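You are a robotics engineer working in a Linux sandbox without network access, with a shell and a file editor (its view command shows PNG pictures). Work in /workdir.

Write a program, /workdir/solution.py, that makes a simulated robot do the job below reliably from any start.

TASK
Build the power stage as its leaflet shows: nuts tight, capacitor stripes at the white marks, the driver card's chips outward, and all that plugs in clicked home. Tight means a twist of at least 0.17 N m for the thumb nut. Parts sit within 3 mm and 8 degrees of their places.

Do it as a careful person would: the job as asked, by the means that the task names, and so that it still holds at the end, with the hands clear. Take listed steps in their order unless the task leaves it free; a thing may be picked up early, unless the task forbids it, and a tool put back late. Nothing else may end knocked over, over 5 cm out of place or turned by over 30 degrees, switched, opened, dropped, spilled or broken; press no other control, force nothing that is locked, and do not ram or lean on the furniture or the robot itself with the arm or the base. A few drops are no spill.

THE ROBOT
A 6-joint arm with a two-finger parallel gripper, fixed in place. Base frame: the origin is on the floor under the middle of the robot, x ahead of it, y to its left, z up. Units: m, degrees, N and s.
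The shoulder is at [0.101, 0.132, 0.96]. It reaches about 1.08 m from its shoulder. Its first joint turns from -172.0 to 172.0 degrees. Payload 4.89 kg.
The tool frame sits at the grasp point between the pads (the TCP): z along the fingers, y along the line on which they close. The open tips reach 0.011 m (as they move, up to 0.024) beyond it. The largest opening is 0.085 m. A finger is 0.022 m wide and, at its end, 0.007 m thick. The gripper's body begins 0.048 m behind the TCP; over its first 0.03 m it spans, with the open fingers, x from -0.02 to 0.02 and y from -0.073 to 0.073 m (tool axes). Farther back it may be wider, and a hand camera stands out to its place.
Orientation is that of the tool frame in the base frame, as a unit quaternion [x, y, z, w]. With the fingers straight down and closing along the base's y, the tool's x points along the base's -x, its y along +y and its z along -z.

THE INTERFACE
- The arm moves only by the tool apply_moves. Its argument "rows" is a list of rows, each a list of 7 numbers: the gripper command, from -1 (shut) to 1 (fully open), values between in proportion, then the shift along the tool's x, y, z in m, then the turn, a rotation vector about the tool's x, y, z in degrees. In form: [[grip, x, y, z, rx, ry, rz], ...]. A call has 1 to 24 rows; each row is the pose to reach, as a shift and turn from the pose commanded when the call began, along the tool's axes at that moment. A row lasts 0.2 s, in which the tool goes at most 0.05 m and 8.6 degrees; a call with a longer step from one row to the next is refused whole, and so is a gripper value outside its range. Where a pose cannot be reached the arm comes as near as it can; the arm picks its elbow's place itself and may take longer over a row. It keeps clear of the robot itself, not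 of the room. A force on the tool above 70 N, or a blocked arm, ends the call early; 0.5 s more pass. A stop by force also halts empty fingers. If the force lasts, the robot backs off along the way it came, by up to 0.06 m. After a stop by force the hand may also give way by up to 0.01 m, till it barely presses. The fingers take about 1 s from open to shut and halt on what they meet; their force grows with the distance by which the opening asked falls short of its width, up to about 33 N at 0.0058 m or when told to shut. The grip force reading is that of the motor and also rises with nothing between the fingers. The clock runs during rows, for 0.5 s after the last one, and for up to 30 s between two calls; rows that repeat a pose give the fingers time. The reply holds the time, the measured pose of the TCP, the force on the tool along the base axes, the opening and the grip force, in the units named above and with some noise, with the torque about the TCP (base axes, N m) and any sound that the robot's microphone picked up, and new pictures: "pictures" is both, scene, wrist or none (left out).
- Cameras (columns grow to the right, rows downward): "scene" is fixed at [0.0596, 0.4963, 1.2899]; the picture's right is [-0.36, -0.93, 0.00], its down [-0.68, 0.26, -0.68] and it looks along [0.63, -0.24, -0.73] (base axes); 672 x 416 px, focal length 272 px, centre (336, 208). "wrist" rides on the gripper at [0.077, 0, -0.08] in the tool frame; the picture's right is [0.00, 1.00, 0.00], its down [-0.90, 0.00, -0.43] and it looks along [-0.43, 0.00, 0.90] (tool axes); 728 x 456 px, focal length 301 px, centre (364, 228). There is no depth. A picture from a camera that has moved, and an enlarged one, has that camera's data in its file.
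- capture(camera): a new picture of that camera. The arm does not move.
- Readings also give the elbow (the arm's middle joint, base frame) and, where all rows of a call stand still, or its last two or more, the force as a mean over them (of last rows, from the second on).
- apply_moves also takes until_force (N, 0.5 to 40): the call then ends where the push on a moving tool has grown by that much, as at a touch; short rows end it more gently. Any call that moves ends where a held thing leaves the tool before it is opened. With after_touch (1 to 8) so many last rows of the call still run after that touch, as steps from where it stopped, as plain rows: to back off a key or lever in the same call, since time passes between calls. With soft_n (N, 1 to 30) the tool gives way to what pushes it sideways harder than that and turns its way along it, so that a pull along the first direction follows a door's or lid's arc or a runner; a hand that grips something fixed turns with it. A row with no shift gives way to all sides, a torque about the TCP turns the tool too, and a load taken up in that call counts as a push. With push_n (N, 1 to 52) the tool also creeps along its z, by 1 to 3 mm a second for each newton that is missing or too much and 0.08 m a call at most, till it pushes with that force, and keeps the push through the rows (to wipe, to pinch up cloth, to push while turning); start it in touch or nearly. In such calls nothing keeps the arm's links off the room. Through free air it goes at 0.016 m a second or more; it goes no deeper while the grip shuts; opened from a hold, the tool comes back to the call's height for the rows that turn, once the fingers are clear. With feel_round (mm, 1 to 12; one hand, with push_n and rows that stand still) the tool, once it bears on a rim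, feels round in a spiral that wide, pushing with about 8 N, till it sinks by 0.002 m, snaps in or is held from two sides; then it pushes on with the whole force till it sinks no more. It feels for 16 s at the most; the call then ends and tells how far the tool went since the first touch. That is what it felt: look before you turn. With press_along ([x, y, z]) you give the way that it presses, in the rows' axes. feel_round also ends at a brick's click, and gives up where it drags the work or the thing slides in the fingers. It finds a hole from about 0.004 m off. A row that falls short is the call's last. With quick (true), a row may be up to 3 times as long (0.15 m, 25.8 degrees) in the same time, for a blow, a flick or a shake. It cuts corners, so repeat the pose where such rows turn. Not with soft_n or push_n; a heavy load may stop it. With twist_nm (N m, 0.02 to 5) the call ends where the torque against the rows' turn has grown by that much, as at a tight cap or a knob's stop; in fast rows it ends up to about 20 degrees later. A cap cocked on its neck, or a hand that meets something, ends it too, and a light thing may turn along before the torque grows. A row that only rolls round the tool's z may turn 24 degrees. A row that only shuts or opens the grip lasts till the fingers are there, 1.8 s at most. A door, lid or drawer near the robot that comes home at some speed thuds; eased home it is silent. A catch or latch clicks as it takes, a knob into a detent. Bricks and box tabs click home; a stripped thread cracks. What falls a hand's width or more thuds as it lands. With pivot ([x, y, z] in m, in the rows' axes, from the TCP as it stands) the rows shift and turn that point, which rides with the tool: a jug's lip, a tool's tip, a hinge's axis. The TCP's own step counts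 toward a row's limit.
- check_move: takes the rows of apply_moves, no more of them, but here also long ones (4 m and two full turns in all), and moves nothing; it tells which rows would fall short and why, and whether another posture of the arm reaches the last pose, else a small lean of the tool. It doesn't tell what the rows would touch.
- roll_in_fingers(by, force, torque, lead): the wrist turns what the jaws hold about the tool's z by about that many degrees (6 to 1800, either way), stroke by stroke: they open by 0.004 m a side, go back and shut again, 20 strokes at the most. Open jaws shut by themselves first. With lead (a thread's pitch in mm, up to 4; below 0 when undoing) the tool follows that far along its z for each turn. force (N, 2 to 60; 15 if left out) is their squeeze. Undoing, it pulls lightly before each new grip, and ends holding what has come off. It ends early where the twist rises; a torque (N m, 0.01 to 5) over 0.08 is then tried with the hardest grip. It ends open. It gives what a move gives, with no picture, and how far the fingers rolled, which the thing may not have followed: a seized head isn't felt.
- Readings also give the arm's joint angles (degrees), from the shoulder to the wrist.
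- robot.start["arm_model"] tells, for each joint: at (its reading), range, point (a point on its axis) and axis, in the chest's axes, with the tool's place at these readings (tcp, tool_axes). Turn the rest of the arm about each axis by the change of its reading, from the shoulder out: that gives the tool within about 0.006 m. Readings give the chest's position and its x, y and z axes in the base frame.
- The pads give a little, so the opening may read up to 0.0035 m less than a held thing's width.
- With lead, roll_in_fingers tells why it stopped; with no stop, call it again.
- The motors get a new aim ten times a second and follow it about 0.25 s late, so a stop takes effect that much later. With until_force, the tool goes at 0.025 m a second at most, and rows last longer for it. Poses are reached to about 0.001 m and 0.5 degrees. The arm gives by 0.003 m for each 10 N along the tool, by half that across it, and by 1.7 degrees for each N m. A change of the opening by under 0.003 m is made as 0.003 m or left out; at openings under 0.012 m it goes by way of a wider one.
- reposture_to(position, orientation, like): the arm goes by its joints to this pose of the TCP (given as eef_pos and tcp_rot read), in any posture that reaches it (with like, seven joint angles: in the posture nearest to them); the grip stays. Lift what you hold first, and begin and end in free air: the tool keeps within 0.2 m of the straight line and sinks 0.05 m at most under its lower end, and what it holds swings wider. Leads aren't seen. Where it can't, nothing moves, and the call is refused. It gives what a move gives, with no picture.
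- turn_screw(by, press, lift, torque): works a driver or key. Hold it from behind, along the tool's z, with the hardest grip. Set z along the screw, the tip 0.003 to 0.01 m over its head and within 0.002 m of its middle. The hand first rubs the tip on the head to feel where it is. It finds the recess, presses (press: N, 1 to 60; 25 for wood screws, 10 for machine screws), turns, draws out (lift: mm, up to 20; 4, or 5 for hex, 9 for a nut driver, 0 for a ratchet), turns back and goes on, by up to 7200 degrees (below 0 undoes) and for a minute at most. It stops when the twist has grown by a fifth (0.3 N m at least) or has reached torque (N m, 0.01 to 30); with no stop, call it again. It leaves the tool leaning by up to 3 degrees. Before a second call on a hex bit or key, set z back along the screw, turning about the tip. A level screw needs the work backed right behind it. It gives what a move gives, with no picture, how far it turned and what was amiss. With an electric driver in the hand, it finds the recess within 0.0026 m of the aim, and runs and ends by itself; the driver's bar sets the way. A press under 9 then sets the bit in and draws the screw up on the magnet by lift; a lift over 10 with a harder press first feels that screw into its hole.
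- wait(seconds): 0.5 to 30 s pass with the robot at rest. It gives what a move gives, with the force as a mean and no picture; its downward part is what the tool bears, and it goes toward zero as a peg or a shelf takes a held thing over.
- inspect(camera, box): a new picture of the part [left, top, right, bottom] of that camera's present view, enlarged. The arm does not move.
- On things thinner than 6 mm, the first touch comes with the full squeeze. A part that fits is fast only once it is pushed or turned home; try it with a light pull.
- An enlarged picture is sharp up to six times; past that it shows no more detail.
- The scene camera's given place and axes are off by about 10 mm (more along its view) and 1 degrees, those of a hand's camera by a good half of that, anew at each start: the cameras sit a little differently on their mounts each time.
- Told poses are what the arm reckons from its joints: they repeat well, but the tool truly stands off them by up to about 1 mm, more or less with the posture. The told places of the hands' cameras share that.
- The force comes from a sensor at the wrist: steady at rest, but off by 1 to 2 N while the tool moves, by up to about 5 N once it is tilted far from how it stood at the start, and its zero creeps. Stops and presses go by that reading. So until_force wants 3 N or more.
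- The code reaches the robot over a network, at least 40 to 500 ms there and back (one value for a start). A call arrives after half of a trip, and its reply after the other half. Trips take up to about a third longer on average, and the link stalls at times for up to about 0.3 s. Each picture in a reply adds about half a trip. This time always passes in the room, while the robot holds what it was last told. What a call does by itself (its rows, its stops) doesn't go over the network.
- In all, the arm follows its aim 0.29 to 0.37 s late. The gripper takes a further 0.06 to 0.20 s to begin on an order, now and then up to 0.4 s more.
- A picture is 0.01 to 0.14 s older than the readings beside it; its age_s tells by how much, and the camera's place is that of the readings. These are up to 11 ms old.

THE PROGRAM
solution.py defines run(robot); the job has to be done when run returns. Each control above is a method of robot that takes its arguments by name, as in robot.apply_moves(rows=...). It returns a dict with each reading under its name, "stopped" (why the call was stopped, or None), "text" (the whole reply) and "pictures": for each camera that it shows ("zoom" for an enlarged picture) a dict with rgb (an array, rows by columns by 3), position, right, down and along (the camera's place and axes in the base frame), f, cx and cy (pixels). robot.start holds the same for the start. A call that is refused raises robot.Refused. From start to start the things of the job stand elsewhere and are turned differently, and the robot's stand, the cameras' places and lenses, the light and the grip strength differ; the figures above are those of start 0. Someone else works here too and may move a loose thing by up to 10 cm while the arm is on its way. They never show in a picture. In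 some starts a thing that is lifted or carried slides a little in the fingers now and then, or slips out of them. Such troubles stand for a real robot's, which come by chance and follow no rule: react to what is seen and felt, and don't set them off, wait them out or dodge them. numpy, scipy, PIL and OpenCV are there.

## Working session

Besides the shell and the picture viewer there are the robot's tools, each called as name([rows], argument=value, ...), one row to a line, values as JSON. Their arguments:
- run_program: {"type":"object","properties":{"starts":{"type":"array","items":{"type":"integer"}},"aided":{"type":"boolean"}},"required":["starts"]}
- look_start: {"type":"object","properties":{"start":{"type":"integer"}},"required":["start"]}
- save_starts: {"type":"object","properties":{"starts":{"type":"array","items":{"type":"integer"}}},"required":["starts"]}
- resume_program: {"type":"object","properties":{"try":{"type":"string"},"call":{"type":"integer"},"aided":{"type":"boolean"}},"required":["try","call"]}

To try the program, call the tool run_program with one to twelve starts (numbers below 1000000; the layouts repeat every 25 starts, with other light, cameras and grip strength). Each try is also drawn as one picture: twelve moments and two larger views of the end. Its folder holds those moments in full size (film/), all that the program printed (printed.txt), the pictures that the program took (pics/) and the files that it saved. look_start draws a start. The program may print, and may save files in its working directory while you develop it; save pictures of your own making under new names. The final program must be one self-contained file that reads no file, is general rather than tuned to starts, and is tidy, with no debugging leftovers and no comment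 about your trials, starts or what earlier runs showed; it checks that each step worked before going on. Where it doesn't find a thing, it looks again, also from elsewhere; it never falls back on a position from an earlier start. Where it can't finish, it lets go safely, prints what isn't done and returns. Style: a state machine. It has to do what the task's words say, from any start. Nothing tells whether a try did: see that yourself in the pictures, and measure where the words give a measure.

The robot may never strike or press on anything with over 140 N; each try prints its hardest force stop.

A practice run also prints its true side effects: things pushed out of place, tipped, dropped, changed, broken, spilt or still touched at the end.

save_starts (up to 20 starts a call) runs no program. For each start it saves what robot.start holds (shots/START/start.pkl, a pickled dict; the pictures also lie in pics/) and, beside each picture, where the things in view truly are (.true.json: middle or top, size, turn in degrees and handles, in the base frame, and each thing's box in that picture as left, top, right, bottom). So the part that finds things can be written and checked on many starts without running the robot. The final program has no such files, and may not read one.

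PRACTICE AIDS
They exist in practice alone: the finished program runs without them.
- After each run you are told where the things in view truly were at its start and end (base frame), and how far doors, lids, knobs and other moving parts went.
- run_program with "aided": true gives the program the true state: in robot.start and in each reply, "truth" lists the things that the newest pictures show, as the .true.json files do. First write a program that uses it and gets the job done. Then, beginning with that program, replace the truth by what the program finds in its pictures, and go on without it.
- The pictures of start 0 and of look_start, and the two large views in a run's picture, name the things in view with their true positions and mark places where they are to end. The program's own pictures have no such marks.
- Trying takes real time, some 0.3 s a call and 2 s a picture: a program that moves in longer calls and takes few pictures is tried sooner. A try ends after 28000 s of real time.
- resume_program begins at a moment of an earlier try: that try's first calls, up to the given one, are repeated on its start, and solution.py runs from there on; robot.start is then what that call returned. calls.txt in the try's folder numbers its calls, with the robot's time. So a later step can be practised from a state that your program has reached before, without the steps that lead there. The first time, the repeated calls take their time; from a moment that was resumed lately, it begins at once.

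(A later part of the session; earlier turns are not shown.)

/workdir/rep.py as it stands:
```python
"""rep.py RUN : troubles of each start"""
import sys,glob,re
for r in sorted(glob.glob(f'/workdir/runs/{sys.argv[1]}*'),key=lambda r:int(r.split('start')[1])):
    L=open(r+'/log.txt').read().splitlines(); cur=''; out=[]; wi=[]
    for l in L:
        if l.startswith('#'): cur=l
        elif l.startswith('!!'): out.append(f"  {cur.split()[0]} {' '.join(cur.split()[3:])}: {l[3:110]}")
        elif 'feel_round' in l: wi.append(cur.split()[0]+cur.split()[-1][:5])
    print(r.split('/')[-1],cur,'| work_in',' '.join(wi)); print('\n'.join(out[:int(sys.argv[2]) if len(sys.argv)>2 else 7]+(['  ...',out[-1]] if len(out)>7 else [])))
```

run_program(starts=[25,27,29,30,31,33,35,36])

```text
start 25: the program ran to its end; ended at 2951 s after 1064 calls; force stops 0; side effects: none; picture: runs/037_start25/film.png
truly, at the start (base frame, m): pink insulator plate middle [0.507, 0.762, 0.759], turned -45.0 degrees; white switching module middle [0.404, 0.652, 0.769], turned -41.0 degrees; pink insulator plate middle [0.454, 0.815, 0.759], turned -45.0 degrees; white switching module middle [0.295, 0.697, 0.769], turned -146.0 degrees; small square fan middle [0.348, 0.786, 0.78], turned -37.0 degrees; thumb nut middle [0.411, 0.526, 0.76], turned -86.0 degrees; thumb nut middle [0.479, 0.521, 0.77], turned -45.0 degrees; thumb nut middle [0.514, 0.486, 0.77], turned -45.0 degrees; thumb nut middle [0.569, 0.464, 0.76], turned -121.0 degrees; red bus bar middle [0.663, 0.373, 0.766], turned -45.0 degrees; blue bus bar middle [0.631, 0.341, 0.766], turned -45.0 degrees; striped capacitor middle [0.769, 0.286, 0.768], turned -153.0 degrees; striped capacitor middle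 [0.765, 0.176, 0.767], turned -60.0 degrees; striped capacitor middle [0.933, 0.233, 0.768], turned 131.0 degrees; main transformer middle [0.909, 0.114, 0.762], turned -132.0 degrees; orange start relay middle [0.882, 0.179, 0.761], turned 39.0 degrees
truly, at the end (base frame, m): pink insulator plate middle [0.596, 0.616, 0.797], turned -45.0 degrees; white switching module middle [0.595, 0.616, 0.817], turned -45.0 degrees; pink insulator plate middle [0.637, 0.573, 0.797], turned -45.0 degrees; white switching module middle [0.638, 0.573, 0.817], turned -45.0 degrees; small square fan middle [0.553, 0.659, 0.786], turned -45.0 degrees; thumb nut middle [0.609, 0.546, 0.823], turned -124.0 degrees; thumb nut middle [0.666, 0.602, 0.823], turned -99.0 degrees; thumb nut middle [0.624, 0.645, 0.823], turned 145.0 degrees; thumb nut middle [0.567, 0.588, 0.823], turned 141.0 degrees; red bus bar middle [0.646, 0.582, 0.835], turned -45.0 degrees; blue bus bar middle [0.629, 0.565, 0.835], turned -45.0 degrees; striped capacitor middle [0.754, 0.525, 0.793], turned -44.0 degrees; striped capacitor middle [0.721, 0.491, 0.793], turned -44.0 degrees; main transformer middle [0.803, 0.474, 0.796], turned 135.0 degrees; green driver card middle [0.728, 0.399, 0.794], turned -45.0 degrees; power chassis middle [0.67, 0.542, 0.793], turned -45.0 degrees
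The power stage is built.

start 27: the program ran to its end; ended at 2861 s after 793 calls; force stops 0; side effects: none; picture: runs/037_start27/film.png
truly, at the start (base frame, m): pink insulator plate middle [0.436, 0.691, 0.759], turned -45.0 degrees; white switching module middle [0.344, 0.557, 0.769], turned -58.0 degrees; pink insulator plate middle [0.383, 0.744, 0.759], turned -45.0 degrees; white switching module middle [0.246, 0.626, 0.769], turned 27.0 degrees; small square fan middle [0.253, 0.724, 0.78], turned 180.0 degrees; thumb nut middle [0.343, 0.435, 0.755], turned -110.0 degrees; thumb nut middle [0.408, 0.45, 0.77], turned -45.0 degrees; thumb nut middle [0.443, 0.415, 0.77], turned -45.0 degrees; thumb nut middle [0.557, 0.343, 0.762], turned -80.0 degrees; red bus bar middle [0.634, 0.25, 0.762], turned -48.0 degrees; blue bus bar middle [0.56, 0.27, 0.766], turned -45.0 degrees; striped capacitor middle [0.631, 0.175, 0.768], turned -159.0 degrees; striped capacitor middle [0.773, 0.134, 0.768], turned 123.0 degrees; striped capacitor middle [0.877, 0.079, 0.758], turned -51.0 degrees; main transformer middle [0.727, 0.24, 0.772], turned -50.0 degrees; orange start relay middle [0.73, 0.095, 0.761], turned -132.0 degrees
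truly, at the end (base frame, m): pink insulator plate middle [0.567, 0.505, 0.797], turned -45.0 degrees; white switching module middle [0.567, 0.504, 0.817], turned -45.0 degrees; pink insulator plate middle [0.524, 0.546, 0.797], turned -45.0 degrees; white switching module middle [0.525, 0.546, 0.817], turned 135.0 degrees; small square fan middle [0.483, 0.59, 0.786], turned -45.0 degrees; thumb nut middle [0.553, 0.575, 0.823], turned 63.0 degrees; thumb nut middle [0.595, 0.532, 0.823], turned -42.0 degrees; thumb nut middle [0.539, 0.476, 0.823], turned -105.0 degrees; thumb nut middle [0.496, 0.518, 0.823], turned 176.0 degrees; red bus bar middle [0.576, 0.513, 0.835], turned 135.0 degrees; blue bus bar middle [0.559, 0.496, 0.835], turned 135.0 degrees; striped capacitor middle [0.684, 0.455, 0.793], turned -43.0 degrees; striped capacitor middle [0.616, 0.387, 0.793], turned -45.0 degrees; striped capacitor middle [0.65, 0.421, 0.793], turned -46.0 degrees; main transformer middle [0.733, 0.404, 0.796], turned 135.0 degrees; orange start relay middle [0.693, 0.364, 0.783], turned -45.0 degrees
The power stage is built.

start 29: the program ran to its end; ended at 2640 s after 810 calls; force stops 0; side effects: none; picture: runs/037_start29/film.png
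truly, at the start (base frame, m): pink insulator plate middle [0.401, 0.726, 0.759], turned -45.0 degrees; white switching module middle [0.298, 0.617, 0.769], turned -41.0 degrees; pink insulator plate middle [0.348, 0.779, 0.759], turned -45.0 degrees; white switching module middle [0.249, 0.666, 0.769], turned -51.0 degrees; small square fan middle [0.159, 0.771, 0.752], turned -13.0 degrees; thumb nut middle [0.378, 0.634, 0.76], turned 89.0 degrees; thumb nut middle [0.373, 0.486, 0.77], turned -45.0 degrees; thumb nut middle [0.425, 0.457, 0.76], turned -144.0 degrees; thumb nut middle [0.408, 0.396, 0.759], turned -151.0 degrees; red bus bar middle [0.556, 0.337, 0.766], turned -45.0 degrees; blue bus bar middle [0.525, 0.305, 0.766], turned -45.0 degrees; striped capacitor middle [0.684, 0.289, 0.768], turned -89.0 degrees; striped capacitor middle [0.684, 0.181, 0.775], turned -10.0 degrees; striped capacitor middle [0.752, 0.126, 0.768], turned -125.0 degrees; main transformer middle [0.793, 0.078, 0.767], turned 168.0 degrees; orange start relay middle [0.828, 0.217, 0.761], turned 169.0 degrees
truly, at the end (base frame, m): pink insulator plate middle [0.533, 0.539, 0.797], turned -45.0 degrees; white switching module middle [0.532, 0.539, 0.817], turned -45.0 degrees; pink insulator plate middle [0.49, 0.581, 0.797], turned -45.0 degrees; white switching module middle [0.49, 0.581, 0.817], turned 135.0 degrees; small square fan middle [0.447, 0.624, 0.786], turned -45.0 degrees; thumb nut middle [0.518, 0.61, 0.823], turned 80.0 degrees; thumb nut middle [0.56, 0.567, 0.823], turned 166.0 degrees; thumb nut middle [0.461, 0.553, 0.823], turned 126.0 degrees; thumb nut middle [0.504, 0.511, 0.823], turned 25.0 degrees; red bus bar middle [0.523, 0.539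, 0.83], turned -48.0 degrees; blue bus bar middle [0.525, 0.306, 0.766], turned -45.0 degrees; striped capacitor middle [0.615, 0.456, 0.793], turned -45.0 degrees; striped capacitor middle [0.648, 0.49, 0.793], turned -44.0 degrees; striped capacitor middle [0.581, 0.422, 0.793], turned -45.0 degrees; main transformer middle [0.697, 0.438, 0.796], turned 135.0 degrees; orange start relay middle [0.658, 0.399, 0.783], turned 135.0 degrees
The power stage is built.

start 30: the program ran to its end; ended at 2514 s after 762 calls; force stops 0; side effects: none; picture: runs/037_start30/film.png
truly, at the start (base frame, m): pink insulator plate middle [0.472, 0.655, 0.759], turned -45.0 degrees; white switching module middle [0.362, 0.511, 0.769], turned -91.0 degrees; pink insulator plate middle [0.419, 0.709, 0.759], turned -45.0 degrees; white switching module middle [0.343, 0.626, 0.769], turned -60.0 degrees; small square fan middle [0.243, 0.675, 0.77], turned -47.0 degrees; thumb nut middle [0.408, 0.45, 0.77], turned -45.0 degrees; thumb nut middle [0.476, 0.436, 0.76], turned 120.0 degrees; thumb nut middle [0.505, 0.397, 0.76], turned 134.0 degrees; thumb nut middle [0.544, 0.329, 0.76], turned -112.0 degrees; red bus bar middle [0.627, 0.267, 0.766], turned -45.0 degrees; blue bus bar middle [0.578, 0.22, 0.759], turned 119.0 degrees; striped capacitor middle [0.743, 0.207, 0.767], turned 161.0 degrees; striped capacitor middle [0.803, 0.172, 0.767], turned 127.0 degrees; striped capacitor middle [0.926, 0.162, 0.767], turned 76.0 degrees; main transformer middle [0.841, 0.002, 0.762], turned -144.0 degrees; orange start relay middle [0.844, 0.078, 0.761], turned 140.0 degrees
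truly, at the end (base frame, m): pink insulator plate middle [0.603, 0.468, 0.797], turned -45.0 degrees; white switching module middle [0.602, 0.468, 0.817], turned -45.0 degrees; pink insulator plate middle [0.559, 0.511, 0.797], turned -45.0 degrees; white switching module middle [0.56, 0.51, 0.817], turned 135.0 degrees; small square fan middle [0.518, 0.554, 0.786], turned -45.0 degrees; thumb nut middle [0.63, 0.496, 0.823], turned 116.0 degrees; thumb nut middle [0.588, 0.539, 0.823], turned 80.0 degrees; thumb nut middle [0.574, 0.44, 0.823], turned -102.0 degrees; thumb nut middle [0.531, 0.482, 0.823], turned 133.0 degrees; red bus bar middle [0.61, 0.477, 0.835], turned 135.0 degrees; blue bus bar middle [0.593, 0.46, 0.835], turned -45.0 degrees; striped capacitor middle [0.685, 0.385, 0.793], turned -43.0 degrees; striped capacitor middle [0.718, 0.419, 0.793], turned -46.0 degrees; striped capacitor middle [0.651, 0.351, 0.793], turned -46.0 degrees; main transformer middle [0.767, 0.367, 0.796], turned 135.0 degrees; orange start relay middle [0.728, 0.328, 0.783], turned -44.0 degrees
The power stage is built.

start 31: the program ran to its end; ended at 2667 s after 804 calls; force stops 0; side effects: none; picture: runs/037_start31/film.png
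truly, at the start (base frame, m): pink insulator plate middle [0.436, 0.691, 0.759], turned -45.0 degrees; white switching module middle [0.334, 0.581, 0.769], turned -41.0 degrees; pink insulator plate middle [0.383, 0.744, 0.759], turned -45.0 degrees; white switching module middle [0.284, 0.631, 0.769], turned -51.0 degrees; small square fan middle [0.222, 0.726, 0.777], turned -166.0 degrees; thumb nut middle [0.378, 0.535, 0.76], turned 175.0 degrees; thumb nut middle [0.425, 0.477, 0.76], turned -91.0 degrees; thumb nut middle [0.443, 0.415, 0.77], turned -45.0 degrees; thumb nut middle [0.493, 0.383, 0.76], turned -106.0 degrees; red bus bar middle [0.592, 0.302, 0.766], turned -45.0 degrees; blue bus bar middle [0.52, 0.262, 0.756], turned -83.0 degrees; striped capacitor middle [0.627, 0.102, 0.758], turned -127.0 degrees; striped capacitor middle [0.72, 0.146, 0.775], turned -10.0 degrees; striped capacitor middle [0.844, 0.041, 0.758], turned -79.0 degrees; main transformer middle [0.774, 0.275, 0.772], turned 15.0 degrees; orange start relay middle [0.73, 0.205, 0.761], turned 138.0 degrees
truly, at the end (base frame, m): pink insulator plate middle [0.567, 0.504, 0.797], turned -45.0 degrees; white switching module middle [0.567, 0.503, 0.817], turned -44.0 degrees; pink insulator plate middle [0.524, 0.546, 0.797], turned -45.0 degrees; white switching module middle [0.525, 0.546, 0.817], turned 135.0 degrees; small square fan middle [0.483, 0.589, 0.786], turned -45.0 degrees; thumb nut middle [0.497, 0.518, 0.823], turned 126.0 degrees; thumb nut middle [0.553, 0.574, 0.823], turned 79.0 degrees; thumb nut middle [0.596, 0.532, 0.823], turned -60.0 degrees; thumb nut middle [0.539, 0.475, 0.823], turned 3.0 degrees; red bus bar middle [0.576, 0.512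, 0.835], turned -45.0 degrees; blue bus bar middle [0.542, 0.486, 0.829], turned -46.0 degrees; striped capacitor middle [0.616, 0.387, 0.793], turned -45.0 degrees; striped capacitor middle [0.684, 0.455, 0.793], turned -45.0 degrees; striped capacitor middle [0.65, 0.421, 0.793], turned -43.0 degrees; main transformer middle [0.733, 0.403, 0.796], turned -45.0 degrees; orange start relay middle [0.693, 0.363, 0.783], turned 135.0 degrees
The power stage is built.

start 33: the program ran to its end; ended at 3262 s after 984 calls; force stops 0; side effects: none; picture: runs/037_start33/film.png
truly, at the start (base frame, m): pink insulator plate middle [0.472, 0.797, 0.759], turned -45.0 degrees; white switching module middle [0.369, 0.687, 0.769], turned -41.0 degrees; pink insulator plate middle [0.419, 0.85, 0.759], turned -45.0 degrees; white switching module middle [0.32, 0.737, 0.769], turned -51.0 degrees; small square fan middle [0.298, 0.812, 0.78], turned -99.0 degrees; thumb nut middle [0.374, 0.591, 0.76], turned -106.0 degrees; thumb nut middle [0.456, 0.582, 0.76], turned -169.0 degrees; thumb nut middle [0.479, 0.521, 0.77], turned -45.0 degrees; thumb nut middle [0.527, 0.455, 0.76], turned -124.0 degrees; red bus bar middle [0.627, 0.408, 0.766], turned -45.0 degrees; blue bus bar middle [0.595, 0.376, 0.766], turned -45.0 degrees; striped capacitor middle [0.826, 0.457, 0.768], turned 77.0 degrees; striped capacitor middle [0.88, 0.362, 0.768], turned -12.0 degrees; striped capacitor middle [0.925, 0.319, 0.768], turned 180.0 degrees; main transformer middle [0.839, 0.121, 0.762], turned -18.0 degrees; orange start relay middle [0.898, 0.207, 0.756], turned 63.0 degrees
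truly, at the end (base frame, m): pink insulator plate middle [0.601, 0.609, 0.797], turned -45.0 degrees; white switching module middle [0.56, 0.652, 0.817], turned -45.0 degrees; pink insulator plate middle [0.56, 0.652, 0.797], turned 135.0 degrees; white switching module middle [0.602, 0.61, 0.817], turned -45.0 degrees; small square fan middle [0.518, 0.695, 0.786], turned 135.0 degrees; thumb nut middle [0.531, 0.624, 0.823], turned 130.0 degrees; thumb nut middle [0.588, 0.68, 0.823], turned -163.0 degrees; thumb nut middle [0.63, 0.638, 0.823], turned 139.0 degrees; thumb nut middle [0.574, 0.581, 0.823], turned 68.0 degrees; red bus bar middle [0.599, 0.606, 0.82], turned -45.0 degrees; blue bus bar middle [0.597, 0.378, 0.766], turned -42.0 degrees; striped capacitor middle [0.719, 0.56, 0.793], turned -45.0 degrees; striped capacitor middle [0.65, 0.493, 0.793], turned -44.0 degrees; striped capacitor middle [0.685, 0.527, 0.793], turned -46.0 degrees; main transformer middle [0.767, 0.509, 0.796], turned -45.0 degrees; orange start relay middle [0.727, 0.469, 0.783], turned 135.0 degrees
The power stage is built.

start 35: the program ran to its end; ended at 3309 s after 1024 calls; force stops 0; side effects: none; picture: runs/037_start35/film.png
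truly, at the start (base frame, m): pink insulator plate middle [0.507, 0.762, 0.759], turned -45.0 degrees; white switching module middle [0.404, 0.652, 0.769], turned -41.0 degrees; pink insulator plate middle [0.454, 0.815, 0.759], turned -45.0 degrees; white switching module middle [0.314, 0.683, 0.769], turned 177.0 degrees; small square fan middle [0.348, 0.786, 0.78], turned -37.0 degrees; thumb nut middle [0.418, 0.582, 0.76], turned 10.0 degrees; thumb nut middle [0.479, 0.521, 0.77], turned -45.0 degrees; thumb nut middle [0.514, 0.486, 0.77], turned -45.0 degrees; thumb nut middle [0.553, 0.434, 0.76], turned 54.0 degrees; red bus bar middle [0.663, 0.373, 0.766], turned -45.0 degrees; blue bus bar middle [0.631, 0.341, 0.766], turned -45.0 degrees; striped capacitor middle [0.744, 0.298, 0.767], turned -117.0 degrees; striped capacitor middle [0.789, 0.188, 0.767], turned 163.0 degrees; striped capacitor middle [0.832, 0.139, 0.767], turned 145.0 degrees; main transformer middle [0.801, 0.338, 0.772], turned -30.0 degrees; orange start relay middle [0.959, 0.234, 0.761], turned 71.0 degrees
truly, at the end (base frame, m): pink insulator plate middle [0.638, 0.574, 0.797], turned -45.0 degrees; white switching module middle [0.596, 0.617, 0.817], turned 135.0 degrees; pink insulator plate middle [0.595, 0.616, 0.797], turned -45.0 degrees; white switching module middle [0.639, 0.574, 0.817], turned 135.0 degrees; small square fan middle [0.553, 0.659, 0.786], turned -45.0 degrees; thumb nut middle [0.624, 0.645, 0.823], turned -49.0 degrees; thumb nut middle [0.609, 0.546, 0.823], turned -85.0 degrees; thumb nut middle [0.666, 0.602, 0.823], turned -36.0 degrees; thumb nut middle [0.567, 0.589, 0.823], turned 123.0 degrees; red bus bar middle [0.646, 0.583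, 0.835], turned 135.0 degrees; blue bus bar middle [0.625, 0.559, 0.817], turned 135.0 degrees; striped capacitor middle [0.686, 0.457, 0.793], turned -44.0 degrees; striped capacitor middle [0.72, 0.491, 0.793], turned -46.0 degrees; striped capacitor middle [0.754, 0.525, 0.793], turned -45.0 degrees; main transformer middle [0.803, 0.473, 0.796], turned -45.0 degrees; orange start relay middle [0.763, 0.434, 0.783], turned 135.0 degrees
The power stage is built.

start 36: the program ran to its end; ended at 2543 s after 782 calls; force stops 0; side effects: none; picture: runs/037_start36/film.png
truly, at the start (base frame, m): pink insulator plate middle [0.436, 0.832, 0.759], turned -45.0 degrees; white switching module middle [0.333, 0.723, 0.769], turned -41.0 degrees; pink insulator plate middle [0.383, 0.885, 0.759], turned -45.0 degrees; white switching module middle [0.258, 0.85, 0.769], turned 175.0 degrees; small square fan middle [0.199, 0.776, 0.78], turned 107.0 degrees; thumb nut middle [0.362, 0.582, 0.76], turned 75.0 degrees; thumb nut middle [0.408, 0.592, 0.77], turned -45.0 degrees; thumb nut middle [0.443, 0.557, 0.77], turned -45.0 degrees; thumb nut middle [0.468, 0.468, 0.758], turned -93.0 degrees; red bus bar middle [0.592, 0.444, 0.766], turned -45.0 degrees; blue bus bar middle [0.56, 0.412, 0.766], turned -45.0 degrees; striped capacitor middle [0.688, 0.354, 0.767], turned 101.0 degrees; striped capacitor middle [0.823, 0.377, 0.767], turned -179.0 degrees; striped capacitor middle [0.872, 0.317, 0.767], turned -168.0 degrees; main transformer middle [0.838, 0.196, 0.762], turned 57.0 degrees; orange start relay middle [0.865, 0.503, 0.761], turned 172.0 degrees
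truly, at the end (base frame, m): pink insulator plate middle [0.567, 0.645, 0.797], turned -45.0 degrees; white switching module middle [0.567, 0.646, 0.817], turned -45.0 degrees; pink insulator plate middle [0.525, 0.687, 0.797], turned 135.0 degrees; white switching module middle [0.524, 0.687, 0.817], turned -45.0 degrees; small square fan middle [0.482, 0.73, 0.786], turned -45.0 degrees; thumb nut middle [0.496, 0.659, 0.823], turned -12.0 degrees; thumb nut middle [0.595, 0.673, 0.823], turned -83.0 degrees; thumb nut middle [0.553, 0.716, 0.823], turned -170.0 degrees; thumb nut middle [0.539, 0.617, 0.823], turned 155.0 degrees; red bus bar middle [0.575, 0.654, 0.835], turned -45.0 degrees; blue bus bar middle [0.558, 0.637, 0.835], turned 135.0 degrees; striped capacitor middle [0.615, 0.528, 0.793], turned -45.0 degrees; striped capacitor middle [0.65, 0.562, 0.793], turned -45.0 degrees; striped capacitor middle [0.684, 0.596, 0.793], turned -44.0 degrees; main transformer middle [0.732, 0.545, 0.796], turned -45.0 degrees; orange start relay middle [0.693, 0.505, 0.783], turned 135.0 degrees
The power stage is built.
```

```bash
cd /workdir && python3 rep.py 037 60 | grep -v "dropped on purpose" | sed -E "s/DROP [a-z ]+\('(.)[a-z]+', [0-9.]+\)/D\1/" | uniq -c -f1 | cut -c5-130
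```

```text
  1 037_start25 #1063 t2947 FINISH fan | work_in #841relay #1012card
  1   #75 module: Dt [-191.  -73.  120.]
  1   #137 module: Ds [-106.   -0.  103.]
  1   #199 nut: Ds [-105.   40.   96.]
  1   #240 nut: Dt [-32. -47. 138.]
  1   #353 blue bar: Dt [-45. -12. 122.]
  1   #416 capacitor: Dt [218. -74. 105.]
  1   #543 capacitor: Ds [72. -0. 67.]
  1   #753 capacitor: GIVE UP capacitor
  1   #798 relay: Dt [143. -10.  67.]
  1   #894 transformer: Ds [143.  46.  70.]
  1   #971 card: Dt [144. -60. 104.]
  1   #1063 fan: The power stage is built.
  1   ...
  1   #1063 fan: The power stage is built.
  1 037_start27 #792 t2856 FINISH fan | work_in #643relay
  1   #53 plate: Ds [-106.    0.   86.]
  1   #163 nut: Ds [-105.   41.   91.]
  1   #256 nut: Dt [  18. -118.   53.]
  1   #436 capacitor: Dt [223. -53. 134.]
  1   #515 capacitor: Dt [ 390. -105.   55.]
  1   #596 relay: Dt [282. -81. 108.]
  1   #679 transformer: Ds [142.  47.  58.]
  1   #728 card: Dt [143. -59. 128.]
  1   #792 fan: The power stage is built.
  1   ...
  1   #792 fan: The power stage is built.
  1 037_start29 #809 t2636 FINISH fan | work_in #760card
  1   #31 plate: Dt [-46.  -1.  94.]
  1   #101 module: Ds [-105.   -0.   98.]
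  1   #131 nut: Dt [-120. -152.  137.]
  1   #290 red bar: Dt [-45.  12. 138.]
 10   #301 red bar: LOCATE: no way to take the red bar
  1   #359 red bar: GIVE UP red bar
 11   #359 blue bar: LOCATE: no way to take the red bar
  1   #423 blue bar: GIVE UP blue bar
  1   #476 capacitor: Ds [72.  0. 64.]
  1   #523 capacitor: Dt [ 375. -119.  104.]
  1   #603 relay: Dt [343. -16.  79.]
  1   #682 transformer: Dt [ 376. -102.   85.]
  1   #729 card: Ds [143. -58.  72.]
  1   #809 fan: The power stage is built.
  1   ...
  1   #809 fan: The power stage is built.
  1 037_start30 #761 t2510 FINISH fan | work_in 
  1   #53 plate: Ds [-104.    0.   85.]
  1   #162 nut: Dt [-225. -120.   83.]
  1   #252 nut: Ds [-106.  -40.  105.]
  1   #276 nut: ALIGN: the part slipped in the fingers
  1   #346 blue bar: GRASP: the part slipped in the fingers
  1   #487 capacitor: Dt [339. -50.  79.]
  1   #545 relay: The relay does not show where it should.
  1   #547 relay: The relay is not where it was.
  1   #622 transformer: Dt [143.  47. 107.]
  1   #637 transformer: The transformer does not show where it should.
  1   #639 transformer: The transformer is not where it was.
  1   #719 fan: Dt [-205.  -16.  105.]
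  1   #761 fan: The power stage is built.
  1   ...
  1   #761 fan: The power stage is built.
  1 037_start31 #803 t2662 FINISH fan | work_in 
  1   #31 plate: Ds [-45.   0.  76.]
  1   #60 plate: Ds [-106.   -0.   79.]
  1   #89 module: Ds [-46.  -1.  99.]
  1   #118 module: Dt [-105.   -1.  110.]
  1   #183 nut: Dt [-135. -116.   80.]
  1   #255 nut: Ds [-45. -40. 101.]
  1   #368 blue bar: Dt [-45. -13. 123.]
 10   #379 blue bar: LOCATE: no way to take the blue bar
  1   #437 blue bar: GIVE UP blue bar
  1   #448 capacitor: Ds [72. 48. 66.]
  1   #545 capacitor: Dt [ 348. -136.   80.]
  1   #625 relay: Dt [167. -26. 109.]
  1   #688 transformer: Dt [272.  -8.  88.]
  1   #731 card: Dt [143. -59. 129.]
  1   #777 fan: Ds [-165.   -1.   78.]
  1   #803 fan: The power stage is built.
  1   ...
  1   #803 fan: The power stage is built.
  1 037_start33 #983 t3258 FINISH fan | work_in 
  1   #31 plate: Dt [-45.  -1.  94.]
  1   #59 plate: Dt [-105.    1.   97.]
  2   #116 plate: SET_DOWN: the plate did not meet the board where it should
  1   #272 module: Dt [-105.    1.  119.]
  1   #335 nut: Ds [-105.   39.  100.]
  1   #375 nut: Dt [-45. -40. 112.]
  1   #435 nut: Ds [-106.  -41.   93.]
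  1   #476 red bar: Ds [-45.  12. 114.]
  1   #501 red bar: The red bar is not where it was.
  8   #557 red bar: LOCATE: no way to take the red bar
  1   #603 red bar: GIVE UP red bar
 11   #603 blue bar: LOCATE: no way to take the red bar
  1   #667 blue bar: GIVE UP blue bar
  1   #835 relay: Dt [ 375. -121.   54.]
  1   #960 fan: Ds [-164.   -0.   76.]
  1   #983 fan: The power stage is built.
  1   ...
  1   #983 fan: The power stage is built.
  1 037_start35 #1023 t3304 FINISH fan | work_in 
  2   #53 plate: ALIGN: the part slipped in the fingers
  1   #118 module: Dt [-118.  -36.  120.]
  1   #180 module: ALIGN: the part slipped in the fingers
  1   #221 nut: ALIGN: the part slipped in the fingers
  1   #272 nut: Ds [-105.   41.   91.]
  1   #345 nut: Ds [-106.  -40.   99.]
  1   #409 blue bar: Ds [-46. -12. 113.]
  9   #503 blue bar: GRASP: the blue bar is caught
  1   #638 blue bar: GIVE UP blue bar
  1   #706 capacitor: Dt [ 73.  -0. 133.]
  1   #851 relay: Dt [142. -11. 107.]
  1   #913 transformer: Ds [143.  45.  63.]
  1   #958 card: Dt [143. -60.  79.]
  1   #1023 fan: The power stage is built.
  1   ...
  1   #1023 fan: The power stage is built.
  1 037_start36 #781 t2538 FINISH fan | work_in 
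  1   #31 plate: Ds [-45.   1.  82.]
  1   #88 module: GRASP: the part slipped in the fingers
  1   #159 nut: Ds [-45.  40. 104.]
  1   #232 nut: Ds [-44. -39.  93.]
  1   #273 nut: Dt [-105.  -40.  134.]
  1   #351 blue bar: Dt [-46. -12. 122.]
  1   #446 capacitor: Ds [72. 48. 62.]
  1   #487 capacitor: GRASP: the part slipped in the fingers
  1   #695 card: Ds [143. -58.  64.]
  1   #742 fan: Dt [-264.  -72.  105.]
  1   #781 fan: The power stage is built.
  1   ...
  1   #781 fan: The power stage is built.
```

```bash
cd /workdir && wc -l src/*.py && cat src/i_plan.py
```

```text
  131 src/a_geom.py
  160 src/b_shapes.py
  175 src/c_models.py
  180 src/d_vision.py
  313 src/e_find.py
   83 src/f_hand.py
  173 src/g_arm.py
   51 src/h_eyes.py
  260 src/i_plan.py
  458 src/j_job.py
 1984 total


# ---------------------------------------------------------------- planning a move

@dataclass(eq=False)
class Hold:
    """Two opposite faces of a part for the pads."""
    axis: np.ndarray  # the line on which the fingers close
    centre: tuple
    width: float
    bites: tuple      # how far the fingertips may reach past the centre, the best first
    cost: float = 0.0
    turns: tuple = range(0, 360, 10)  # of the fingers about that line
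    flat: np.ndarray = None           # the normal of a thin part, whose edges the fingers reach by skimming what it lies on


def leaning(most, about=0):
    return [turn + lean for turn in (about, about + 180) for lean in range(-most, most + 1, 10)]


def round_holds(*measures):
    return [Hold(rot(Z, turn) @ X, *measures) for turn in range(0, 180, 10)]


BAR_HOLDS = [hold for x in (-30, 30) for hold in (Hold(X, (x, 0, 12), 24, (6.5, 3)), Hold(X, (x, 0, 16), 24, (2, 0, -2), 12),
                                                  Hold(Y, (x, 0, 12), 14, (6.5, 3), 25))]
BAR_HOLDS += [Hold(Z, (x, 0, 1.5), 3, (2, 0), 30 + abs(x)) for x in (0, -57, 57)]
PLATE_HOLDS = [hold for y in (0, -12, 12, -24, 24, -38, 38)
               for hold in (Hold(X, (0, y, 1), 38, (4,), abs(y), leaning(20)), Hold(X, (0, y, 1), 38, (-0.8,), 100 + abs(y), leaning(30), Z),
                            Hold(Z, (0, y, 1), 2, (0, -12), 200))]
HOLDS = {
    "plate": PLATE_HOLDS,
    "module": [Hold(X, (0, 0, 15), 33, (8, 4)), Hold(Y, (0, 0, 17), 62, (8, 4), 15), Hold(X, (0, 0, 2.5), 34, (6, 3), 40)],
    "nut": round_holds((0, 0, 35.5), 24.3, (7, 4, 2)) + round_holds((0, 0, 14), 10.8, (5,), 20, range(130, 231, 10)),
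    "red bar": BAR_HOLDS,
    "blue bar": BAR_HOLDS,
    "capacitor": round_holds((0, 0, 36), 35, (8, 4)) + round_holds((0, 0, 22), 35, (8, 4), 12) + [Hold(Z, (0, 0, 25), 50.3, (8, 4), 15)],
    "relay": [Hold(X, (0, 0, 20), 28, (7, 4, 1.5)), Hold(Y, (0, 0, 20), 22, (7, 4, 1.5), 4), Hold(Z, (0, 0, 15), 30, (6, 2), 4)],
    "transformer": [Hold(X, (0, 0, 40), 55.4, (10, 5)), Hold(X, (0, 0, 24), 55.4, (8, 4), 12), Hold(Y, (0, 0, 32), 42, (8, 4), 15),
                    Hold(Z, (0, 0, 27.9), 55.8, (8, 4), 20)],
    "card": [Hold(Y, (0, -1.5, 41), 5, (7, 3)), Hold(X, (0, 0, 38), 60, (6,), 60),
             Hold(X, (0, 0, 36), 60, (-0.8,), 100, leaning(60, 90), Y), Hold(Z, (0, 0, 26), 52, (-0.8,), 110, leaning(30, 90), Y)],
    "fan": [Hold(Y, (0, 0, 44), 60, (8, 4)), Hold(X, (0, 0, 50), 25, (5,), 5), Hold(Z, (0, 0, 30), 60, (8, 4), 5)],
}


def sits_in(part, seat, far=2.5, turn=5.0):
    gaps = [gap(part.T, pose(seat.place) @ S) for S in equivalents(seat.kind)]
    return part.kind == seat.kind and any(off < far and (angle(part.T[:3, 2], Z) if part.kind == "nut" else by) < turn for off, by in gaps)


def blocks(part, seat):
    """Whether a loose part lies in or over the seat, or where the fingers have to be."""
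    points = apply(part.T, part.shape.cloud)
    return any(KINDS[seat.kind].shape.distance(points - seat.place - lift * Z).min() < 14 for lift in (12, 30))


@dataclass(eq=False)
class Grip:
    hold: Hold
    T: np.ndarray  # the tool in the part's frame
    cost: float


@lru_cache
def grips_for(kind):
    grips = []
    for hold in HOLDS[kind]:
        for turn in hold.turns:
            along = inward = rot(hold.axis, turn) @ (X if hold.axis[2] else -Z)
            tcp = hold.centre - tip_reach(hold.width) * along
            if hold.flat is not None:
                inward, across = np.sign(along @ hold.flat) * hold.flat, np.cross(hold.axis, along)
                tcp -= 11 * np.sign(round(across @ inward, 6)) * across
            grips += [Grip(hold, pose(tcp + bite * inward, frame(side * hold.axis, along)), hold.cost + 8 * rank)
                      for rank, bite in enumerate(hold.bites) for side in (1, -1)]
    return grips


def slant(T):
    """How far the fingers are from pointing straight down."""
    return float(np.degrees(np.arccos(np.clip(-T[2, 2], -1, 1))))


@dataclass
class Move:
    """Takes a part with a grip, from an opening of the fingers, and brings it to a pose."""
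    grip: Grip
    opening: float
    goal: np.ndarray
    seated: bool
    cost: float


class Planner:
    """Finds a move that mounts a part, or else one that sets it down in a handier way.

    It shuns the tool poses that have been tried. A part that is in the fingers already comes with its grip.
    """
    APPROACH, RELEASE = 45.0, 6.0

    def __init__(self, arm, stock, part, seat, tried=(), grip=None, least=0.8):
        self.arm, self.stock, self.part, self.seat, self.tried, self.grip = arm, stock, part, seat, tried, grip
        self.room, self.same, self.taken, self.least = stock.room(part), equivalents(part.kind), {}, least

    def reachable(self, T):
        return all(self.arm.joints(at) is not None for at in (T, backed(T, self.APPROACH), shifted(T, 30 * Z)))

    def way_in(self, T, opening, least):
        """The hand's clearance on its straight way to the pose."""
        clearance = 10.0
        for back in (0, 10, 25, self.APPROACH):
            clearance = min(clearance, self.room.hand_clearance(backed(T, back), opening))
            if clearance < least:
                break
        return clearance

    def take(self, grip, P):
        """The cost and the opening for taking the part at the pose P with the grip, or None."""
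        T, width, best, least = P @ grip.T, grip.hold.width, None, self.least if grip.hold.flat is None else 0.3
        if self.grip:
            return 0, width
        if not self.reachable(T):
            return None
        closed = self.room.hand_clearance(T, width)
        own = apply(inv(grip.T), self.part.shape.cloud)
        if closed < least or hand_distance(own, width)[2:].min() < 2:
            return None
        for spare, cost in ((14, 0), (8, 10), (5, 30)):
            opening = min(width + spare, OPEN)
            clearance = min(self.way_in(T, opening, least), hand_distance(own, opening).min())
            if clearance >= least:
                option = (cost + 8 * max(4 - clearance, 0) + 6 * max(2.5 - closed, 0), opening)
                best = min(best or option, option)
                if clearance > 3:
                    break
        return best

    def hover(self, grip, down):
        """How far above the ground the part has to be let go, with this direction of it down, for the hand to stay clear."""
        hand = apply(grip.T, np.vstack([hand_corners(grip.hold.width + wider) for wider in (0, self.RELEASE)]))
        return max((hand @ down).max() + 0.8 - (self.part.shape.corners @ down).max(), 0)

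    def leave(self, grip, goal):
        """The cost of letting go of the part at the goal, or None."""
        T = goal @ grip.T
        if not self.reachable(T):
            return None
        clearance = self.way_in(T, grip.hold.width + self.RELEASE, 0.4)
        return 6 * max(3 - clearance, 0) if clearance >= 0.4 else None

    def cheapest(self, P, options, seated, handy=lambda goal: True):
        """The best of the options (least cost, grip, possible goals) that brings the part from the pose P to a handy goal."""
        best = None
        for least, grip, goals in sorted(options, key=lambda option: option[0]):
            if best and least >= best.cost:
                break
            key = (grip, P.tobytes())
            if key not in self.taken:
                self.taken[key] = self.take(grip, P)
            if self.taken[key] is None or (best and least + self.taken[key][0] >= best.cost):
                continue
            for extra, goal in goals(grip):
                cost = least + self.taken[key][0] + extra
                if best and cost >= best.cost:
                    break
                leaving = self.leave(grip, goal)
                if leaving is not None and (not best or cost + leaving < best.cost) and handy(goal):
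                    best = Move(grip, self.taken[key][1], goal, seated, cost + leaving)
        return best

    def candidates(self, P):
        """The grips that come from above, with what each costs for the part at the pose P."""
        for grip in [self.grip] if self.grip else grips_for(self.part.kind):
            R = P[:3, :3] @ grip.T[:3, :3]
            if self.grip or R[2, 2] < -0.45:
                shunned = sum(gap(P @ grip.T, T)[0] < 12 and gap(P @ grip.T, T)[1] < 20 for T in self.tried)
                yield grip, grip.cost + slant(R) ** 2 / 90 + 60 * abs(R[2, 1]) + 30 * shunned

    def mounting(self, P, steepest):
        """A move from the pose P to the seat, with the fingers no more than so far from upright there."""
        def goals(grip):
            poses = [pose(self.seat.place + (self.hover(grip, -S[2, :3]) if self.part.kind == "plate" else 0) * Z) @ S
                     for S in self.same if slant(S @ grip.T) <= steepest and (S @ grip.T)[2, 0] > -0.55]
            return sorted(((self.awkward(goal @ grip.T), goal) for goal in poses), key=lambda pair: pair[0])

        slants = lambda grip: min(slant(S @ grip.T) for S in (self.same[:1] if self.part.kind == "nut" else self.same))
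        return self.cheapest(P, [(cost + 0.8 * slants(grip), grip, goals) for grip, cost in self.candidates(P) if slants(grip) <= steepest], True)

    def awkward(self, T):
        """A cost for having the camera on the far side of the hand, or under it."""
        return 3 * (1 + T[:3, 0] @ self.arm.outward(T[:3, 3])) + 45 * (T[2, 0] < -0.55)

    @cached_property
    def spots(self):
        """Free places on the board, with a cost for being cramped, far from the part or the robot, near the edge, or used before."""
        grid = np.array([(x, y, 0.0) for x in range(-390, 391, 15) for y in range(-165, 96, 15)])
        things = self.room.points[self.room.points[:, 2] > 0.5]
        space = cKDTree(things[:, :2]).query(grid[:, :2])[0] - np.linalg.norm(self.part.shape.corners[:, :2], axis=1).max()
        reach = np.linalg.norm((apply(self.arm.station, grid) - self.arm.kinematics.origin)[:, :2], axis=1)
        cost = 0.8 * np.maximum(35 - space, 0) + 0.04 * np.linalg.norm(grid - self.part.centre, axis=1) + 0.2 * np.maximum(reach - 790, 0)
        cost += 0.3 * np.maximum(-120 - grid[:, 1], 0) + 40 * sum(np.linalg.norm(grid[:, :2] - T[:2, 3], axis=1) < 45 for T in self.tried)
        spots = []
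        for k in np.argsort(cost):
            if space[k] > 6 and ground_level(grid[k]) == 0 and all(np.linalg.norm(grid[k] - spot) > 40 for _, spot in spots):
                spots.append((cost[k], grid[k]))
        return spots[:10]

    def resting(self, grip, down):
        """Poses on the free places with this direction of the part down, each with its cost, the cheapest first."""
        R = frame(grip.hold.axis, -down).T
        corners = self.part.shape.corners @ R.T
        under = np.r_[(R @ self.part.shape.middle)[:2], corners[:, 2].min() - self.hover(grip, down)]
        poses = [(cost, pose(spot, rot(Z, turn)) @ pose(-under, R)) for cost, spot in self.spots for turn in range(0, 360, 20)]
        return sorted(((cost + self.awkward(goal @ grip.T), goal) for cost, goal in poses), key=lambda pair: pair[0])

    def setting(self, P, downs, handy=lambda goal: True, level=True):
        """A move from the pose P to a free place, with one of the grip's downs(grip) directions down, and the jaws level or not."""
        options, highest = [], 0 if level and self.part.kind not in ("plate", "card") else 12
        for grip, cost in self.candidates(P):
            for down in downs(grip):
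                lean, roll = angle(grip.T[:3, 2], down), abs(down @ grip.hold.axis)
                if lean < 76 and roll < (0.1 if level else 0.75) and (lean < 35 or grip.T[:3, 0] @ down < 0):
                    hover = self.hover(grip, down)
                    if hover <= highest:
                        options.append((cost + lean ** 2 / 160 + 30 * roll + 3 * hover, grip, lambda grip, down=down: self.resting(grip, down)))
        return self.cheapest(P, options, False, handy)

    def forward(self, P):
        """A move from the pose P that mounts the part or stands it upright, or None."""
        stands = self.part.kind not in ("nut", "card")
        upright = np.unique(-SAME[self.part.kind][:, :, 2].round(), axis=0)
        move = None
        if self.seat and (self.grip or not stands or min(angle(P[:3, :3] @ down, -Z) for down in upright) < 35):
            move = self.mounting(P, 31 if stands else 61)
        return move or (self.setting(P, lambda grip: upright) if stands else None)

    def plan(self):
        """The move to make, or None: one that gets on, else one that lays the part down handily, else one that lets it topple.

        Without a seat, the part is only to be put out of the way.
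        """
        ahead, verdicts = Planner(self.arm, self.stock, self.part, self.seat, least=2.5), {}

        def handy(goal):
            if not 0.3 < -goal[:3, 2] @ self.arm.outward(goal[:3, 3]) < 0.9:
                return False
            if self.seat and len(verdicts) < 25 and goal.tobytes() not in verdicts:
                verdicts[goal.tobytes()] = ahead.forward(goal) is not None
            return verdicts.get(goal.tobytes(), True)

        sideways = lambda grip: [s * side for s in (1, -1) for side in ([X, Y] if grip.hold.axis[2] else [np.cross(grip.hold.axis, Z)])]
        P = self.part.T
        move, stuck = self.forward(P), len(self.tried) % 4 == 3
        if not move and not stuck:
            move = self.setting(P, sideways, handy)
        for tip in (105, 75, 42, 0)[not stuck:]:
            downs = [-P[:3, :3].T @ rot(Z, turn) @ rot(X, tip) @ Z for turn in range(0, 360 if tip else 1, 30)]
            move = move or self.setting(P, lambda grip: downs, level=False)
        return move
```

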